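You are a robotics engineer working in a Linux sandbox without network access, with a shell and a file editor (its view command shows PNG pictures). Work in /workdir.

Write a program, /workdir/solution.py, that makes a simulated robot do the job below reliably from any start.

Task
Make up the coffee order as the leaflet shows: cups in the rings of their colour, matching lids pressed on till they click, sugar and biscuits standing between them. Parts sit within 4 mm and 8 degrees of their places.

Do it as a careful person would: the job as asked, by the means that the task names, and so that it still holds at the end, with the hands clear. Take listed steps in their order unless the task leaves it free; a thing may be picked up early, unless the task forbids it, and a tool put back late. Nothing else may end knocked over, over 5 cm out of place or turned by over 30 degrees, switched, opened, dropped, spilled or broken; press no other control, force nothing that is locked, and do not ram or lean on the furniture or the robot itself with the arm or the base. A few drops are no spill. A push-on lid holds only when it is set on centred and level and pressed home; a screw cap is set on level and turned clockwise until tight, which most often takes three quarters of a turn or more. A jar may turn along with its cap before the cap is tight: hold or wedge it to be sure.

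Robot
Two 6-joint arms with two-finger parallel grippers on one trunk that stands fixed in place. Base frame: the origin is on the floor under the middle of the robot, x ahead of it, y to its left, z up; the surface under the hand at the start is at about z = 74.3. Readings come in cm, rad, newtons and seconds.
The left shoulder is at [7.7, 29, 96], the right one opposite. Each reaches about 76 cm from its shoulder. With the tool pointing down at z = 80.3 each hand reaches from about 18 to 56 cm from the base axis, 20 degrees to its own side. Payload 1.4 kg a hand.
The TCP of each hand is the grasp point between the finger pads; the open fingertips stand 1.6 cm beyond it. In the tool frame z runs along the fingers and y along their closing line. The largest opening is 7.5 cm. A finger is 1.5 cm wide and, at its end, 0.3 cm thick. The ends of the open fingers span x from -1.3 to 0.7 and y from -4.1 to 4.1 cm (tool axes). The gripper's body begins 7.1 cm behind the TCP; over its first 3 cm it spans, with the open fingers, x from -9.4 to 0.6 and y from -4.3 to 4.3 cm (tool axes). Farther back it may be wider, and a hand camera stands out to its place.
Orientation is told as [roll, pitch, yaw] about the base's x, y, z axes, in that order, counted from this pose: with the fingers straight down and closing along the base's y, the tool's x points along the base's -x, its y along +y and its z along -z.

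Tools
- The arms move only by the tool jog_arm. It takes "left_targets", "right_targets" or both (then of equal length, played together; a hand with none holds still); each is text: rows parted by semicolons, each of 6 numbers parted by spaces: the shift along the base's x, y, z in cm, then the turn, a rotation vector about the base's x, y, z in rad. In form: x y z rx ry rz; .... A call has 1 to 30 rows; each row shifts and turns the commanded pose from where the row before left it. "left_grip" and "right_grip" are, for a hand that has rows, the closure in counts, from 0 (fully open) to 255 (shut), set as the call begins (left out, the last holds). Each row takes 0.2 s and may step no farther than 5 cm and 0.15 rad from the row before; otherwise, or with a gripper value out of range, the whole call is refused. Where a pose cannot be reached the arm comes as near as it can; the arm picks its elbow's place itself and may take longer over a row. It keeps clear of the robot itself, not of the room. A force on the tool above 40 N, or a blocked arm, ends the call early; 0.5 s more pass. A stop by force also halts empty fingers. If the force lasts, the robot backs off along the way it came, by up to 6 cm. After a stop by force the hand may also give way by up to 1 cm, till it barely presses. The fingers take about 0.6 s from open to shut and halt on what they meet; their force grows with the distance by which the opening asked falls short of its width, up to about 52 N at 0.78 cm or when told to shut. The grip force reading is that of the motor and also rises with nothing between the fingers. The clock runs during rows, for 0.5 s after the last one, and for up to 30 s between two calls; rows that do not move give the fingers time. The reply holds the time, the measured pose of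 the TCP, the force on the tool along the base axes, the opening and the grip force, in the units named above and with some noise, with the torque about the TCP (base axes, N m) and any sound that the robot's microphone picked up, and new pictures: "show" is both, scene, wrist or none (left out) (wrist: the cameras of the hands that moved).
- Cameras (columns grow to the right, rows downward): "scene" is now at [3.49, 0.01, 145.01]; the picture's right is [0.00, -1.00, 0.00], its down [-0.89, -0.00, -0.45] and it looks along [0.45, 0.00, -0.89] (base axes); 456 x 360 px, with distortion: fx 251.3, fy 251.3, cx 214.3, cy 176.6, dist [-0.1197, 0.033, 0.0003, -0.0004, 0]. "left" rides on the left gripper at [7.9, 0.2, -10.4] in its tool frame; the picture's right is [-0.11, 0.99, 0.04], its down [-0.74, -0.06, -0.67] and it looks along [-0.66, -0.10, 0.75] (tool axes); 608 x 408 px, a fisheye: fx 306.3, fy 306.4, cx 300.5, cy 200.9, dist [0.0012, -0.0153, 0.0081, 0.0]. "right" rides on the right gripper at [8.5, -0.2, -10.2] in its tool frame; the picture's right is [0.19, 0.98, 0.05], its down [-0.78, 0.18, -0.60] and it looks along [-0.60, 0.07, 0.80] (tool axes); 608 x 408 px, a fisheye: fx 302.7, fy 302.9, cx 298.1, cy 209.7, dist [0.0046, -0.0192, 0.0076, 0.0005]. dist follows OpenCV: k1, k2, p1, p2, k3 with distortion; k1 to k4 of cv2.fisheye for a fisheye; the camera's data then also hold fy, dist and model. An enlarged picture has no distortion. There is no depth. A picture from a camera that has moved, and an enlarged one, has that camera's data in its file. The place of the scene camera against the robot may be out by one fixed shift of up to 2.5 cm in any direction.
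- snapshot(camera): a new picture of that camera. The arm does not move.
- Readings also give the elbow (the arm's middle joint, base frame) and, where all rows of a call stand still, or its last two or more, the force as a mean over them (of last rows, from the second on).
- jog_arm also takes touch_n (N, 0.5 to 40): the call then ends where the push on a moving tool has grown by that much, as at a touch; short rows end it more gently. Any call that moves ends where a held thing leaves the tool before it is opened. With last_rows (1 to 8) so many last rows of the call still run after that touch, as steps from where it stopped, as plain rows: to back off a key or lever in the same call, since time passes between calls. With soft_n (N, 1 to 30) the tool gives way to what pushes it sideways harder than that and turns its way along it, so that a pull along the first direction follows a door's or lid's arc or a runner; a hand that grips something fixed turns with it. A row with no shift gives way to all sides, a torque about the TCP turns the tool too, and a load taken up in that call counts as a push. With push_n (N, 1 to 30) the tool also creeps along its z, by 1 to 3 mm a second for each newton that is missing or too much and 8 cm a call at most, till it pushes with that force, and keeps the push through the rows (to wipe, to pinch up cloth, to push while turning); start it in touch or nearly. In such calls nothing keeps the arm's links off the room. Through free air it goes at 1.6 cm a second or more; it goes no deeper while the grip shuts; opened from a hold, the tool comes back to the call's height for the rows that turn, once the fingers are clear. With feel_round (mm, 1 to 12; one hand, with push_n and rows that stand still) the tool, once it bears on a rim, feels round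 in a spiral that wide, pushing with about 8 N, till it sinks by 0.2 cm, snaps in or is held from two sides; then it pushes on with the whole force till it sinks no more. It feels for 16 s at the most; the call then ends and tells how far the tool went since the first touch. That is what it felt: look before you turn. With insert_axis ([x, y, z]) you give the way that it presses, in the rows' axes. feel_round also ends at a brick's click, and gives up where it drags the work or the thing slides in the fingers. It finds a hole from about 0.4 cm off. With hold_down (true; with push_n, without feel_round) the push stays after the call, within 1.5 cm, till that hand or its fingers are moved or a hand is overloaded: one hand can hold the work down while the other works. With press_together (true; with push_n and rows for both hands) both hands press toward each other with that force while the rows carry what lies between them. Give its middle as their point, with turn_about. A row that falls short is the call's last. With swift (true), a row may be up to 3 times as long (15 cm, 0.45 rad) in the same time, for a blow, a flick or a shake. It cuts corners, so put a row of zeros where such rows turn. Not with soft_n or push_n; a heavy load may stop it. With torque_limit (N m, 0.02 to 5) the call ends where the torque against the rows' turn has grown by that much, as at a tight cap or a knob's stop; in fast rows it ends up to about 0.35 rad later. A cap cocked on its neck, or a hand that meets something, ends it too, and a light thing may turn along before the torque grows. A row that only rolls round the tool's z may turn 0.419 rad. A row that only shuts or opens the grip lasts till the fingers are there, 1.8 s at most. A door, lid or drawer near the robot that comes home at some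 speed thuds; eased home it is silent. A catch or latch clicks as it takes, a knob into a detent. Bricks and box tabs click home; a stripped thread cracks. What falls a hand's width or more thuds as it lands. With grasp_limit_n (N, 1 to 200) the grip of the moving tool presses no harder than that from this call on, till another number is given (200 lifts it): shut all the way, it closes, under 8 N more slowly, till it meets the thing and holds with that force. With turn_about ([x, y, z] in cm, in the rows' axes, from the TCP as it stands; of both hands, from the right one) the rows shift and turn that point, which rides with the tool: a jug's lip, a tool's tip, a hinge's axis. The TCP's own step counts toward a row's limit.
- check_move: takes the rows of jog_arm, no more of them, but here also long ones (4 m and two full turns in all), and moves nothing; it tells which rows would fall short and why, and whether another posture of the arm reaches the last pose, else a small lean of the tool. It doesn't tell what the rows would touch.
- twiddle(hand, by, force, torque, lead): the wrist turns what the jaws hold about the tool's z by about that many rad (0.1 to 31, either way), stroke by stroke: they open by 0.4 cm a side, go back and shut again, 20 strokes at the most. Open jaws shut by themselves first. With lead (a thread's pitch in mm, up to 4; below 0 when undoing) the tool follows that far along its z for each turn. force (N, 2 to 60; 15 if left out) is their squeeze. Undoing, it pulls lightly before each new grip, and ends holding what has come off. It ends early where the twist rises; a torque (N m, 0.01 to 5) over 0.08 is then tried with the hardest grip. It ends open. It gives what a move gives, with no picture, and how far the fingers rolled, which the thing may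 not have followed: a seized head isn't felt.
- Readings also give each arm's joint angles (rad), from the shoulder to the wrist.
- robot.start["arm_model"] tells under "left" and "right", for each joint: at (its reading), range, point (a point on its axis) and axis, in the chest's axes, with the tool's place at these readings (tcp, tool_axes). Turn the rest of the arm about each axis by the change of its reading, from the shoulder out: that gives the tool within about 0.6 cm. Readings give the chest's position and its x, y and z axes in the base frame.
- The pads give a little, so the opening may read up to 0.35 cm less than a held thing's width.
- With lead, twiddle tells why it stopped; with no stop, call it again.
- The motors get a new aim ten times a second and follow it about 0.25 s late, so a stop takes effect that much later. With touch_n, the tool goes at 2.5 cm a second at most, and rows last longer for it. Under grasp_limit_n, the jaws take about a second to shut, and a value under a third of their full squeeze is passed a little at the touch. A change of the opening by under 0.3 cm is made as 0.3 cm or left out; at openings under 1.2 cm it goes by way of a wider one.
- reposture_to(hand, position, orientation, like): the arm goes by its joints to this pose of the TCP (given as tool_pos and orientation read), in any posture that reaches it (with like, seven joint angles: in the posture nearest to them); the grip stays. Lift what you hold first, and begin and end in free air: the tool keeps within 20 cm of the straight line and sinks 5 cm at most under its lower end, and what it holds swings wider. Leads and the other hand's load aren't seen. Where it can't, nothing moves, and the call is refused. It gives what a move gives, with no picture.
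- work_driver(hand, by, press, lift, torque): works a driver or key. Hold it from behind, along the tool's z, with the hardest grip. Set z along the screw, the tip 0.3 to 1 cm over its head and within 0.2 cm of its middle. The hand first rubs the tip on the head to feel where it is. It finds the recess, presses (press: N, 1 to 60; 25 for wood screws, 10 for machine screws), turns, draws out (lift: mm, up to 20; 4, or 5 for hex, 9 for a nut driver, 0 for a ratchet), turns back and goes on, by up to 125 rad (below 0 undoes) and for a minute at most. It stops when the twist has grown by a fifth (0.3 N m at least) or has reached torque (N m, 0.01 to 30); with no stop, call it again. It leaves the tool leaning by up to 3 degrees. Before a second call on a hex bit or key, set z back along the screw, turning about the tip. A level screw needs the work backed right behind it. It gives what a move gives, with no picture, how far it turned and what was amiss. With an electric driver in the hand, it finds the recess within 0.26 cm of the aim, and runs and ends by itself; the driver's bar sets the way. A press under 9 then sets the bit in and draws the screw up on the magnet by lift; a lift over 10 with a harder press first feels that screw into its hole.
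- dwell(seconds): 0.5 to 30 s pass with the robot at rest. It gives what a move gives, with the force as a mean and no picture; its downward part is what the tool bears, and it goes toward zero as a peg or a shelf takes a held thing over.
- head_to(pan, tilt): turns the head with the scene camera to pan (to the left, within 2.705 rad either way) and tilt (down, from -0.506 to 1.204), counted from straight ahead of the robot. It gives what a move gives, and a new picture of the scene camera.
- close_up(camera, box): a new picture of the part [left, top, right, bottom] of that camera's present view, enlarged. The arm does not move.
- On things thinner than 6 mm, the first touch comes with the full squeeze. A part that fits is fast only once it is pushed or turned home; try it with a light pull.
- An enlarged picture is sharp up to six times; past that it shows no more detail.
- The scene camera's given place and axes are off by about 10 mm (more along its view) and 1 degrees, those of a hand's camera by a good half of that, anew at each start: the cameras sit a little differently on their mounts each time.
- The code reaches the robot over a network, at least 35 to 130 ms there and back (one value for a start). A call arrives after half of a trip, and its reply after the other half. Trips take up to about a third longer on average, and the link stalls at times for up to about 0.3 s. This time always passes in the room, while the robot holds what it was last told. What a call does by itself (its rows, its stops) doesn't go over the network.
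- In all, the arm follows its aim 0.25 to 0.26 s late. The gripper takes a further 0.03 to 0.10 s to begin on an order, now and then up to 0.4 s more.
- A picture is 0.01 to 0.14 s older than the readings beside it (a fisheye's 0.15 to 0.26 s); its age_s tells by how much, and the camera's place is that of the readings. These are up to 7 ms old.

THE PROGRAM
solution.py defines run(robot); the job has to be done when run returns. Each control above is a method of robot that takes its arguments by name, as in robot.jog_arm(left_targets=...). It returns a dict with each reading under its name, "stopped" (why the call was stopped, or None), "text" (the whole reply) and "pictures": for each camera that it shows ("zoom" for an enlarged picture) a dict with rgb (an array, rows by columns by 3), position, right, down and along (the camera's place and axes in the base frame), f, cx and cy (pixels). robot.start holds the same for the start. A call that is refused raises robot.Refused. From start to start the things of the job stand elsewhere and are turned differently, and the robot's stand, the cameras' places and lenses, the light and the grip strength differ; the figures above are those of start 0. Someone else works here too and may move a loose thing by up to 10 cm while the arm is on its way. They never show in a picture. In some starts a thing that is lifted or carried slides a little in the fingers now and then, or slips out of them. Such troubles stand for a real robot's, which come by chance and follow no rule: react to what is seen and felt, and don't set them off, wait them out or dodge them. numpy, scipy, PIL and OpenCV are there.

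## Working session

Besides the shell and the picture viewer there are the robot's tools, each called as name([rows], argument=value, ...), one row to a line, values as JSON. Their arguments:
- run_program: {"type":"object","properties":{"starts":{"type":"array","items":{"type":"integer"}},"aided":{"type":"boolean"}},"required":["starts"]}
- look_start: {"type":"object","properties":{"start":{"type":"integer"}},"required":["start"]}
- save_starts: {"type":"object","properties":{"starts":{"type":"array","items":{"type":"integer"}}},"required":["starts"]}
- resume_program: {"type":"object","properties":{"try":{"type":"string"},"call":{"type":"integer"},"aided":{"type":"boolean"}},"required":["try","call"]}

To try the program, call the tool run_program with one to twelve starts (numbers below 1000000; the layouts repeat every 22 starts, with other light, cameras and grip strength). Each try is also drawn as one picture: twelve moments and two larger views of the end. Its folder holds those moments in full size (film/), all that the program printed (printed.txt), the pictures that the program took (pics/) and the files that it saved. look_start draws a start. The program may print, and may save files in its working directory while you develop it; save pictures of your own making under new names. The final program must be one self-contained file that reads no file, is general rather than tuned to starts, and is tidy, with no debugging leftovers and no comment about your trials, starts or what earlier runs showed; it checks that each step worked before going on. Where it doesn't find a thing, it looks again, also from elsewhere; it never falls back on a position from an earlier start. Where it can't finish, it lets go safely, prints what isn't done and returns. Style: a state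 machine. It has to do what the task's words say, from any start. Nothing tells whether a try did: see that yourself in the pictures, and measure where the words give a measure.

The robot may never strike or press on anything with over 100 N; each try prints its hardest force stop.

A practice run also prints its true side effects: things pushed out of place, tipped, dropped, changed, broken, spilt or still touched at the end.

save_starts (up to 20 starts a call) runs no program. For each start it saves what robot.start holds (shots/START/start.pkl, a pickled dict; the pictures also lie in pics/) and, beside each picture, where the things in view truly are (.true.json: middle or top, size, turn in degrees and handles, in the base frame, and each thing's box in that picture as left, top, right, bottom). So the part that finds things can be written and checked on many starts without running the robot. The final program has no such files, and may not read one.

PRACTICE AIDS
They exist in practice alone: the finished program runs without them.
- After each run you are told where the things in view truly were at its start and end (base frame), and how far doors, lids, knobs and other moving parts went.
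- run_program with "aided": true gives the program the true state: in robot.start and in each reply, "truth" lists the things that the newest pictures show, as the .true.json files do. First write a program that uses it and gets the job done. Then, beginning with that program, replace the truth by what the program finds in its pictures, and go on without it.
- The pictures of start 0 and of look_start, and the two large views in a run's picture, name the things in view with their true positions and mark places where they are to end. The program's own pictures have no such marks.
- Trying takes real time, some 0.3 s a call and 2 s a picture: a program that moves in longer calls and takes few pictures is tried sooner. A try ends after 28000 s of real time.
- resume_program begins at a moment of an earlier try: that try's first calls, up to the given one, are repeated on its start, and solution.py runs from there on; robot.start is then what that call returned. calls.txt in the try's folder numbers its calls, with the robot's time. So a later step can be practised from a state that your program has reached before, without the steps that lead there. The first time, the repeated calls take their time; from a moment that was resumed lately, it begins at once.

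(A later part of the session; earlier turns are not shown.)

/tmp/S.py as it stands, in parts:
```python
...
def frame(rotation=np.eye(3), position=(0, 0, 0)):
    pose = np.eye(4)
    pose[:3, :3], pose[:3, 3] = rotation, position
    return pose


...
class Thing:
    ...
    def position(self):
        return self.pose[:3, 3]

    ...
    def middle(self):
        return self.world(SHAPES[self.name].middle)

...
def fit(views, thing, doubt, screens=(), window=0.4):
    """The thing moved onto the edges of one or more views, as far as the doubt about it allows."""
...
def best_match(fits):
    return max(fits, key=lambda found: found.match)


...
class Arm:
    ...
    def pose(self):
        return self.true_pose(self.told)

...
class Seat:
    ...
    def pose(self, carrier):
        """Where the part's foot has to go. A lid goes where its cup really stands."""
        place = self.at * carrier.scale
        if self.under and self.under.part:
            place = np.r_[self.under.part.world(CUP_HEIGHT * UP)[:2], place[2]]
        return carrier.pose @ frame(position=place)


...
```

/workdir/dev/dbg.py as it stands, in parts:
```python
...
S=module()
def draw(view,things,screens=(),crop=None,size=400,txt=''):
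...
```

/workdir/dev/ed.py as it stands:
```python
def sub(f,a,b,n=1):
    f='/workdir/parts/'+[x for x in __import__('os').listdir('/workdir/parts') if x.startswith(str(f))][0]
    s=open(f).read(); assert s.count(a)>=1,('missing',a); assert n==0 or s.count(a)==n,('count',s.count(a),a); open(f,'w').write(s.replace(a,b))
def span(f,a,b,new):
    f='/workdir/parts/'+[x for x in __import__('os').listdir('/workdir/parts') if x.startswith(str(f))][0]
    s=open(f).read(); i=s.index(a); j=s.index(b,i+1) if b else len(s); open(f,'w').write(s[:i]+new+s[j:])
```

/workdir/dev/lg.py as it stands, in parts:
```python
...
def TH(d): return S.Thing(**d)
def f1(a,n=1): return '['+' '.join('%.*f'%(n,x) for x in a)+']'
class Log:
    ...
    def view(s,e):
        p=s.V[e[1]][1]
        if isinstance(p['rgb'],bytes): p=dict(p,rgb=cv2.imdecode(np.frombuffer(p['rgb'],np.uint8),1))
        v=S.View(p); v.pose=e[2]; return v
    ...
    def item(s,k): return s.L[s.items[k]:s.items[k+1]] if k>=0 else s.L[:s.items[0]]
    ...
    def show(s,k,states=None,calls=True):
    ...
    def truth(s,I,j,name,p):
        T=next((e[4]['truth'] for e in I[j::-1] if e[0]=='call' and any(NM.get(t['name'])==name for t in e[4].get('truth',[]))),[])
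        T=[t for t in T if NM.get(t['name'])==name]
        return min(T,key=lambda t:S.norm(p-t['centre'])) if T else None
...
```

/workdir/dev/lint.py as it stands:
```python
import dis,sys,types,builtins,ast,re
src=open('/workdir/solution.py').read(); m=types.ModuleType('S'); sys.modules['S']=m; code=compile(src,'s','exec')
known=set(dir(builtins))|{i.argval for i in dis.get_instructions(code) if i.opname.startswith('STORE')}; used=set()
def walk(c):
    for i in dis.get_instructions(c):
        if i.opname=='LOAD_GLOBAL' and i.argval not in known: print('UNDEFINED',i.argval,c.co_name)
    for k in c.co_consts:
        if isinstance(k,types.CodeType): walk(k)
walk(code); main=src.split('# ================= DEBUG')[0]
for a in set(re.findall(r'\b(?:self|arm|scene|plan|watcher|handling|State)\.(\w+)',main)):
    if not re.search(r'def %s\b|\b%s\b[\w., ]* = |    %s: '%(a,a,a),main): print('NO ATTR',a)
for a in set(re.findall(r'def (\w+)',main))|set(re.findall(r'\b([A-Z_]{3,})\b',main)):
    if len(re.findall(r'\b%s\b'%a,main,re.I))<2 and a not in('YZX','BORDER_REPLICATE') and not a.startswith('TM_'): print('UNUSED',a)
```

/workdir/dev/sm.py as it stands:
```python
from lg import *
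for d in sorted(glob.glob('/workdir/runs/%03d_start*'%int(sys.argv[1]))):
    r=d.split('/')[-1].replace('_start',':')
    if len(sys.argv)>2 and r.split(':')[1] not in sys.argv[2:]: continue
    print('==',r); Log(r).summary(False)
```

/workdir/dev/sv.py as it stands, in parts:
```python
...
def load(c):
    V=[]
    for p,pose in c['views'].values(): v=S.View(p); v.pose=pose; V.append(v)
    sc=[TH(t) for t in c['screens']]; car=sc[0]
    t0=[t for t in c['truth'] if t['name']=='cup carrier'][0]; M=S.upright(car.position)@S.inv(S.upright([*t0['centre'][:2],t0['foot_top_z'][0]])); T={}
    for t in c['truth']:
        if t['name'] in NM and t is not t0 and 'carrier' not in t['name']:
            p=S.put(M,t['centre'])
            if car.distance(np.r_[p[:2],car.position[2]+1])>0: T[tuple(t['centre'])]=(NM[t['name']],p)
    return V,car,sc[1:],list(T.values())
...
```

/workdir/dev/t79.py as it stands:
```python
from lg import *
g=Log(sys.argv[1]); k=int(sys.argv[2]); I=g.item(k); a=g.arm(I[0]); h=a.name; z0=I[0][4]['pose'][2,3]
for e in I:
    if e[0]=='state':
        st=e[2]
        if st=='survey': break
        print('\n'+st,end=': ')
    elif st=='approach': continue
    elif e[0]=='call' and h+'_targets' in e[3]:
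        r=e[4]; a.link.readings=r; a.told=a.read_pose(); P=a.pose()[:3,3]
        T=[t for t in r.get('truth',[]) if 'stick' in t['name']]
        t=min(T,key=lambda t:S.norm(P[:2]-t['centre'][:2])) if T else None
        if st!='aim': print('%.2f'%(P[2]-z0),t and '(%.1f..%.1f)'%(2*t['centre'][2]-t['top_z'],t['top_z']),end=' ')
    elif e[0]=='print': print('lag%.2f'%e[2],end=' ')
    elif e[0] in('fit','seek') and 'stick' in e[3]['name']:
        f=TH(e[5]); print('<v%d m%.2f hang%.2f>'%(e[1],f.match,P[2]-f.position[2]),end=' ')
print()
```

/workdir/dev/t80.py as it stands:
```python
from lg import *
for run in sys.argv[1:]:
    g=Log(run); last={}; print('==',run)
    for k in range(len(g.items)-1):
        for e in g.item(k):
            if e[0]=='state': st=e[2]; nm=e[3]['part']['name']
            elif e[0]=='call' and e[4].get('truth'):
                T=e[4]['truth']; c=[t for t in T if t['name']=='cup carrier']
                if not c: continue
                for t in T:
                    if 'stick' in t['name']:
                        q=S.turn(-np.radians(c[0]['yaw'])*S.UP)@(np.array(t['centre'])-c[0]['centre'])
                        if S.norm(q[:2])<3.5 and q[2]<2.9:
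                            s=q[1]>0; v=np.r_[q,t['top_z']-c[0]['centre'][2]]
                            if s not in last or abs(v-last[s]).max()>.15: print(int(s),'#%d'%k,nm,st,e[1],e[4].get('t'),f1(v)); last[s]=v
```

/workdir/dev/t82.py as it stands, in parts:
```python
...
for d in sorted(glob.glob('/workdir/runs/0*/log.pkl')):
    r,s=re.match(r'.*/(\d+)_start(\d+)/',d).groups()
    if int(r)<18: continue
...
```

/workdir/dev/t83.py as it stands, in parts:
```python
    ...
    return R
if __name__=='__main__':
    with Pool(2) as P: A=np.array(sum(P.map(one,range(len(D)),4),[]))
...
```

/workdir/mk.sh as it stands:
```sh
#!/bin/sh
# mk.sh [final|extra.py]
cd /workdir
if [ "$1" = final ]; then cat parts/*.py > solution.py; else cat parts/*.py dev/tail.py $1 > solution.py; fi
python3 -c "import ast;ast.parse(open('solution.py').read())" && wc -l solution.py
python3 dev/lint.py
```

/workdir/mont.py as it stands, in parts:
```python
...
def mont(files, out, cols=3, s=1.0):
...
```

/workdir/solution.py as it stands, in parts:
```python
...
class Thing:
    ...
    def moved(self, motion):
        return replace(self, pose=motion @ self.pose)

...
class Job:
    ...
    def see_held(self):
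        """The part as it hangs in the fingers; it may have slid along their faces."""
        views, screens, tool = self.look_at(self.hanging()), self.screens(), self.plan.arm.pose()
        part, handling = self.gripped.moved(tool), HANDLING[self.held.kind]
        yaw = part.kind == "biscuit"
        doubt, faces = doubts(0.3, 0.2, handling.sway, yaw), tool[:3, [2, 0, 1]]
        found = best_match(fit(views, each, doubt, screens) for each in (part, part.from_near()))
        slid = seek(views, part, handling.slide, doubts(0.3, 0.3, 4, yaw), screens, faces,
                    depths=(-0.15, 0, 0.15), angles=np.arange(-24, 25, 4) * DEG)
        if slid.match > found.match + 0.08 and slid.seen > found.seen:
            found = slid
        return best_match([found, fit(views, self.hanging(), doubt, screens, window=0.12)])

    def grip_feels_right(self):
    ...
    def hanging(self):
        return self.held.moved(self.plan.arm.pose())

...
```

```bash
cd /workdir/dev && export OMP_NUM_THREADS=1 && ls ../runs/024_start227 ../runs | tail -22 | tr '\n' ' '; ls ../runs/024_start227; python3 sm.py 24; python3 t80.py 24:227
```

```text
023_start204 023_start205 023_start206 023_start207 023_start95 024_start205 024_start220 024_start223 024_start225 024_start227 024_start228 024_start249 024_start95  ../runs/024_start227: calls.txt film film.png log.pkl pics printed.txt solution.py calls.txt
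film
film.png
log.pkl
pics
printed.txt
solution.py
== 024:205
#1 c91 white cup r m1.8 t0 l20>20 agPcBt [(105, '12 (right hand): the held thing left the tool')]  <m0.90 t0 [28 -18 77] T[28 -17 77]0>
== 024:220
#4 c222 black lid l m2.0 t0 l20>20 aB  
== 024:223
#9 c464 sugar stick r m1.3 t0 l38>38 agcmAAATmAATIRC  
== 024:225
== 024:227
#0 c46 white cup r m1.9 t0 l20>20 agBt [(60, '10 (right hand): the held thing left the tool')]  <m0.95 t0 [37 -15 77] T[37 -15 77]0>
#6 c309 black lid l m1.8 t0 l20>20 agcmAIRC [(320, '1 (left hand): the force on the tool passed i')] 
#10 c519 sugar stick r m2.0 t0 l20>20 agcmAAAAATIRC  
== 024:228
#9 c468 sugar stick l m2.0 t0 l20>20 agcmATmAAATIRC  
== 024:249
#6 c332 black lid l m2.0 t0 l20>20 agcBt [(347, '17 (left hand): the held thing left the tool;')]  <m0.71 t8 [42 11 81] T[42 11 81]9>
#7 c363 black lid l m1.9 t8 l19>18 agcmAIR  
#10 c481 sugar stick r m2.0 t0 l20>20 agcmATmATIRC  
#11 c572 sugar stick l m1.8 t0 l20>20 agcmAATmATmATmATIRC  
== 024:95
#8 c417 sugar stick l m2.0 t0 l20>20 agcmATmATmAATmATmAAATIRC  
#10 c692 biscuit r m1.7 t0 l20>20 agcmAAAIRC  
== 24:227
1 #9 sugar stick insert 508 778.3 [-0.0 2.2 2.7 6.4]
0 #10 sugar stick insert 613 886.3 [-0.1 -2.1 2.8 6.5]
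0 #10 sugar stick insert 614 887.7 [-0.1 -2.1 2.4 6.1]
0 #10 sugar stick insert 616 890.6 [-0.1 -2.1 2.3 5.9]
0 #10 sugar stick release 618 895.0 [0.1 -2.2 2.4 5.9]
```

```bash
cd /workdir/dev && export OMP_NUM_THREADS=1 && python3 t79.py 24:227 10; python3 - <<'E' | cut -c1-200
from lg import *
g=Log('24:227'); g.show(10,states=['insert']); g.show(6,states=['approach','grasp'])
E
```

```text
approach: 
grasp: 9.00 (74.3..81.7) 8.10 (74.3..81.7) 7.18 (74.3..81.7) 6.96 (74.2..81.6) 9.32 (76.4..84.0) 16.24 (82.4..90.0) <v198 m0.98 hang6.86> <v198 m0.98 hang6.86> <v198 m1.00 hang7.27> <v198 m0.93 hang6.68> 
carry: 16.33 (82.3..90.1) 
measure: <v201 m0.47 hang6.49> <v201 m0.47 hang6.49> <v201 m0.67 hang5.77> <v201 m0.43 hang6.94> 
aim: <v207 m0.61 hang5.90> 
aim: <v213 m0.55 hang6.00> 
aim: <v219 m0.53 hang6.07> 
aim: <v225 m0.54 hang6.58> 
aim: <v231 m0.67 hang6.71> 
thread: 9.29 (75.6..83.0) lag0.00 8.94 (75.3..82.7) lag0.00 8.48 (74.8..82.2) lag0.00 <v244 m0.92 hang6.72> 
insert: 7.87 (74.2..81.6) 7.45 (73.8..81.2) 7.41 (73.9..81.1) 7.29 (73.8..81.0) 
release: 7.08 (74.0..81.0) 11.94 (74.0..81.0) 
check: <v247 m0.53 hang11.53> 13.82 (74.0..81.0) 
#10 call 519 sugar stick right merit 2.0 lean 20 at [45.3 -32.1] hd 3 -> [33.6 6.4] hd 49
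-- insert
613 [-0.00 0.00 -0.50]  -> [33.73 6.61 7.87] F [-1 0 -0] w0.25 g28 T[33.6 6.9 77.9] 
614 [-0.00 0.00 -0.50]  -> [33.79 6.63 7.45] F [0 0 1] w0.25 g28 T[33.6 6.9 77.5] 
615 [-0.00 0.00 -0.18]  -> [33.79 6.72 7.41] F [-1 -0 1] w0.25 g28 T[33.6 7.0 77.5] 
616 [-0.00 0.00 -0.15]  -> [33.72 6.73 7.29] F [-0 -1 2] w0.25 g28 T[33.6 6.9 77.4] 
#6 call 309 black lid left merit 1.8 lean 20 at [32.0 35.5] hd 34 -> [41.3 0.3] hd -34
-- approach
310 [12.70 -13.01 -12.53] {'grip': 43} -> [32.10 35.52 14.15] F [-0 -1 -1] w6.32 g0 T[31.6 36.1 74.5]0 
311 [0.04 -0.01 -7.23]  -> [32.36 35.54 6.95] F [-1 0 2] w6.32 g0 T[31.6 36.1 74.5]0 
     v119 black lid m0.98 n52 d[-0.14 0.12 0.07] r[0.0 -0.0 -0.0] at [32.13 35.81 0.07]
313 [-0.50 0.17 -1.61]  -> [31.71 35.65 5.38] F [-0 1 1] w6.32 g0 T[31.6 36.1 74.5]0 
     v120 black lid m1.00 n56 d[-0.02 0.04 0.10] r[0.0 -0.0 0.0] at [32.11 35.85 0.10]
315 [0.16 -0.02 -1.01]  -> [31.83 35.61 4.43] F [-0 1 1] w6.32 g0 T[31.6 36.1 74.5]0 
     v121 black lid m1.00 n56 d[0.00 -0.07 0.11] r[0.0 -0.0 0.0] at [32.12 35.78 0.11]
317 [0.02 -0.05 -0.62]  -> [31.85 35.59 3.74] F [-0 1 2] w6.32 g0 T[31.6 36.1 74.5]0 
-- grasp
318 [0.00 -0.00 -1.01]  -> [31.83 35.62 2.74] F [-0 -0 0] w6.32 g0 T[31.6 36.1 74.5]0 
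319 [0.00 -0.00 -0.15]  -> [31.87 35.64 2.55] F [0 -0 -1] w6.32 g0 T[31.6 36.1 74.5]0 
320 [0.00 0.00 0.00] {'grasp_limit_n': 12, 'grip': 255} -> [31.94 35.80 2.62] F [3 0 -1] w5.49 g0 T[31.7 36.2 74.5]0 {'stopped': 'stopped in row 1 (left hand): the force on the tool passed its limit a
321 [0.00 0.00 0.00] {'grasp_limit_n': 12, 'grip': 255} -> [31.92 35.76 2.62] F [-0 -1 3] w5.33 g8 T[31.6 36.1 74.5]0 
322 [0.12 0.04 2.59]  -> [31.82 35.79 4.86] F [-0 0 -2] w5.33 g8 T[31.5 36.2 76.7]0 
323 [-0.04 0.03 7.02]  -> [31.77 35.78 11.79] F [0 -1 -0] w5.33 g7 T[31.3 36.2 83.7]0 
     v122 black lid m0.96 n50 d[-0.09 -0.05 -0.04] r[0.3 -0.1 0.0] at [31.88 35.87 9.28]
     v122 black lid m0.96 n50 d[-0.09 -0.05 -0.04] r[0.3 -0.1 0.0] at [31.88 35.87 9.28]
     v122 black lid m0.96 n50 d[-0.07 -0.04 -0.05] r[0.6 -0.3 -0.0] at [31.90 35.89 9.27]
     v122 black lid m0.96 n50 d[-0.09 -0.05 -0.03] r[0.3 -0.1 0.0] at [31.88 35.87 9.28]
```

```bash
cd /workdir/dev && export OMP_NUM_THREADS=1 && cat > t85.py <<'E'
from lg import *
ims=[]
for run,k,ids in (('24:227',10,(198,201,207,231)),('23:95',8,(168,171,229))):
    g=Log(run)
    for n in ids:
        E=[e for e in g.item(k) if e[0] in('fit','seek') and e[1]==n and 'stick' in e[3]['name']]; e=max(E,key=lambda e:e[5]['match'])
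        for m,p in [(e[1],e[2])]+e[7]:
            ims.append(draw(g.view((0,m,p)),[TH(e[5])],[TH(t) for t in e[4]],crop=1.6,size=390,txt='v%d %.2f'%(m,e[5]['match'])))
mont(ims,'/workdir/v/a.png',4)
E
python3 t85.py
```

```text
(no output)
```

View /workdir/v/a.png

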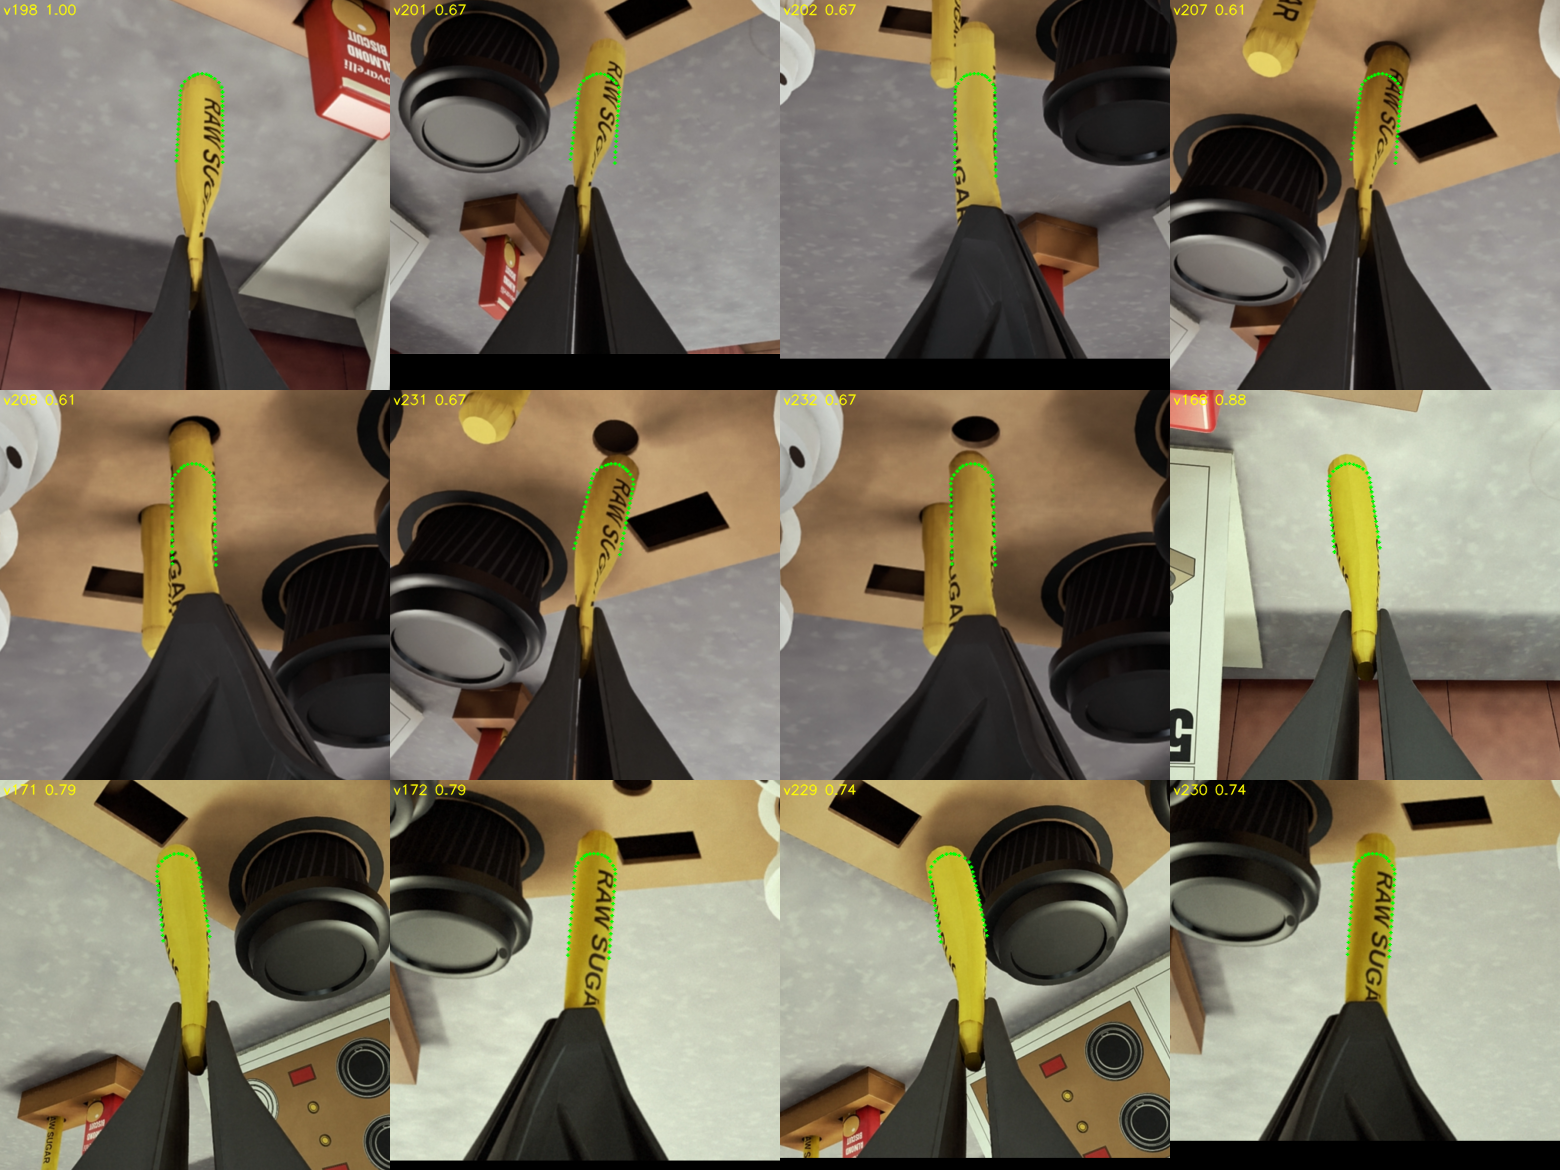

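```bash
cd /workdir/dev && export OMP_NUM_THREADS=1 && cat > t86.py <<'E'
from lg import *
from dataclasses import replace
from multiprocessing import Pool
def one(d):
    r,s=re.match(r'.*/(\d+)_start(\d+)/',d).groups(); g=Log('%s:%s'%(r,s)); R=[]
    for k in range(len(g.items)-1):
        I=g.item(k)
        if 'stick' not in I[0][3]['part']['name']: continue
        car=TH(I[0][4])
        for j,e in enumerate(I):
            if e[0]=='state' and e[2]=='measure':
                E=[]
                for i,x in enumerate(I[j+1:]):
                    if x[0]=='state': break
                    if x[0] in('fit','seek') and 'stick' in x[3]['name']: E.append(x)
                F=[TH(x[5]) for x in E]; si=[x[0] for x in E].index('seek'); found=F[0]
                if F[si].match>found.match+.08 and F[si].seen>found.seen: found=F[si]
                o=S.best_match([found]+F[si+1:]); x=E[0]
                views=[g.view((0,m,p)) for m,p in [(x[1],x[2])]+x[7]]; sc=[TH(t) for t in x[4]]
                f=S.best_match([o]+[S.fit(views,replace(o,pose=o.pose@S.frame(position=-dn*S.UP)),x[6],sc) for dn in(0,.4,.8,1.2,1.6)])
                t=g.truth(I,j+i,'sugar stick',o.middle()); c=g.truth(I,j+i,'carrier',car.position)
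                z=t['centre'][2]-3.75*car.scale-c['foot_top_z'][0]+car.position[2]
                R.append((o.match,f.match,o.position[2]-z,f.position[2]-z,S.norm((f.position-o.position)[:2]),'%s:%s#%d v%d'%(r,s,k,x[1])))
    return R
if __name__=='__main__':
    with Pool(2) as P: R=sum(P.map(one,sorted(glob.glob('/workdir/runs/02[1234]*/log.pkl')),1),[])
    A=np.array([r[:5] for r in R]); print(len(A))
    for c in A.T: print('   ',np.quantile(c,[0,.02,.1,.5,.9,.98,1]))
    for r in R:
        if abs(r[2])>.35 or abs(r[3])>.35 or r[1]<.75: print(f1(r[:5],2),r[5])
E
python3 t86.py
```

```text
125
    [0.67 0.78 0.91 0.98 1.   1.   1.  ]
    [0.77 0.85 0.91 0.98 1.   1.   1.  ]
    [-0.22 -0.14 -0.1  -0.03  0.08  0.4   1.69]
    [-0.22 -0.15 -0.1  -0.03  0.06  0.15  0.18]
    [0.   0.   0.   0.   0.   0.06 0.29]
[0.79 0.84 0.60 -0.17 0.09] 023:95#8 v171
[0.74 0.86 0.60 0.04 0.18] 023:95#8 v229
[0.67 0.88 1.69 -0.01 0.29] 024:227#10 v201
```

```bash
cd /workdir/dev && python3 - <<'E'
from ed import *
sub(6,'''        return best_match([found, fit(views, self.hanging(), doubt, screens, window=0.12)])
''','''        found = best_match([found, fit(views, self.hanging(), doubt, screens, window=0.12)])
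        sags = np.arange(0, 1.7, 0.4) if part.kind == "stick" else ()
        lower = [found.moved(frame(position=-sag * found.pose[:3, 2])) for sag in sags]
        return best_match([found] + [fit(views, each, doubt, screens) for each in lower])
''')
sub(6,'''        """The part as it hangs in the fingers; it may have slid along their faces."""''','''        """The part as it hangs in the fingers; it may have slid along their faces. A stick's
        sides fit at any height, so its foot is also sought lower down."""''')
E
cd .. && ./mk.sh final 2>&1 | tr '\n' ' '; awk 'length>100' solution.py; grep -n -i -E "truth|debug|open\(|pickle|trial|start [0-9]|TODO" solution.py; grep -n "print(" solution.py; grep -n "#" solution.py | cut -c1-130; python3 -m pyflakes solution.py 2>&1 | head -3; tail -c 80 solution.py; rm -rf parts_run23; cp -r parts parts_run25
```

```text
2117 solution.py NO ATTR mean UNUSED MORPH_OPEN UNUSED INTER_LINEAR UNUSED MORPH_CLOSE UNUSED ZYZ 1605:                print(f"{state.name} could not go on: {trouble}")
1609:        print("Not done: " + ", ".join(undone) if undone else "The order is made up.")
1743:    def see_print(self):
1981:        arm, before = self.plan.arm, self.see_print()
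1986:            if caught := print_lag(before, self.see_print()) > 0.08 + leeway:
25:# ---------------------------------------------------------------- poses
89:# ---------------------------------------------------------------- pictures
159:# ---------------------------------------------------------------- shapes
161:# A tint weighs red, green and blue so that the inside of an outline scores above its outside.
169:# Sizes of the set at scale 1; the scale itself is measured.
327:# Cross-sections of a finger in tool axes: z, x from, x to, thickness.
362:# A part that has fallen is known by more marks, which tell its top from its foot.
440:# ---------------------------------------------------------------- fitting outlines
762:# ---------------------------------------------------------------- the robot
765:# From each joint to the next, and the axis of each joint, with the forearm level and ahead.
770:# Spread of an arm's errors: joint offsets, joint gains, sag, its base and its camera's turn.
774:# How far the command of a joint may lead it to either side before the joint follows.
846:        self.least_width = None  # of the fingers while they hold a part
847:        self.balks = []          # poses at which the hand couldn't do its work
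849:    # kinematics
915:    # senses
963:    # moves
1116:# ---------------------------------------------------------------- planning
1121:    play: float     # how much wider than the part the fingers open
1122:    squeeze: float  # N
1123:    sway: float     # degrees by which the part may tilt in the grip
1124:    slide: float    # how far it may slide in the grip and still be held
1125:    aim: float      # how nearly it has to be over its seat before it is lowered
1126:    depth: float    # how far it sinks into its seat
1132:    height: float            # of the fingertips over the part's foot
1133:    width: float             # of the part between them
1134:    bite: tuple              # the point of the tool through which the part's axis passes
1135:    leans: range             # of the tool from that axis, in degrees
1136:    turn: tuple = (0, 0, 0)  # of all this about the part's middle
1149:# A part that stands is taken by the first hold; the others are for one that has fallen.
1385:# ---------------------------------------------------------------- what is where
1406:        self.strays = []     # loose parts that have fallen, and that a survey wouldn't find
1407:        self.mistaken = []   # parts that weren't there when a hand came for them
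1409:        self.outset = None   # the first overviews, and the loose things that were found in them
1536:# ---------------------------------------------------------------- the job
1539:# Where a hand looks at the carrier from: its offset from it, on its own side, lean and swerve.
1543:# Where a part that caught on the rim of its seat is aimed next, in the tool's heading.
1589:        self.offer = None           # the plan of a hand that holds the part out to the other
1590:        self.gripped = None         # the part as the fingers took it, in the tool's axes
1591:        self.held = None            # the same as it was last seen
1592:        self.watcher_offset = None  # from the frame of the watching hand to that of the other
1593:        self.attempts = Counter()   # by the name of the part
1594:        self.visits = Counter()     # of each state since the plan was made
1621:    # helpers
1801:    # the states
python3.13: No module named pyflakes
   self.park()
        return State.DONE


def run(robot):
    Job(robot).run()
```

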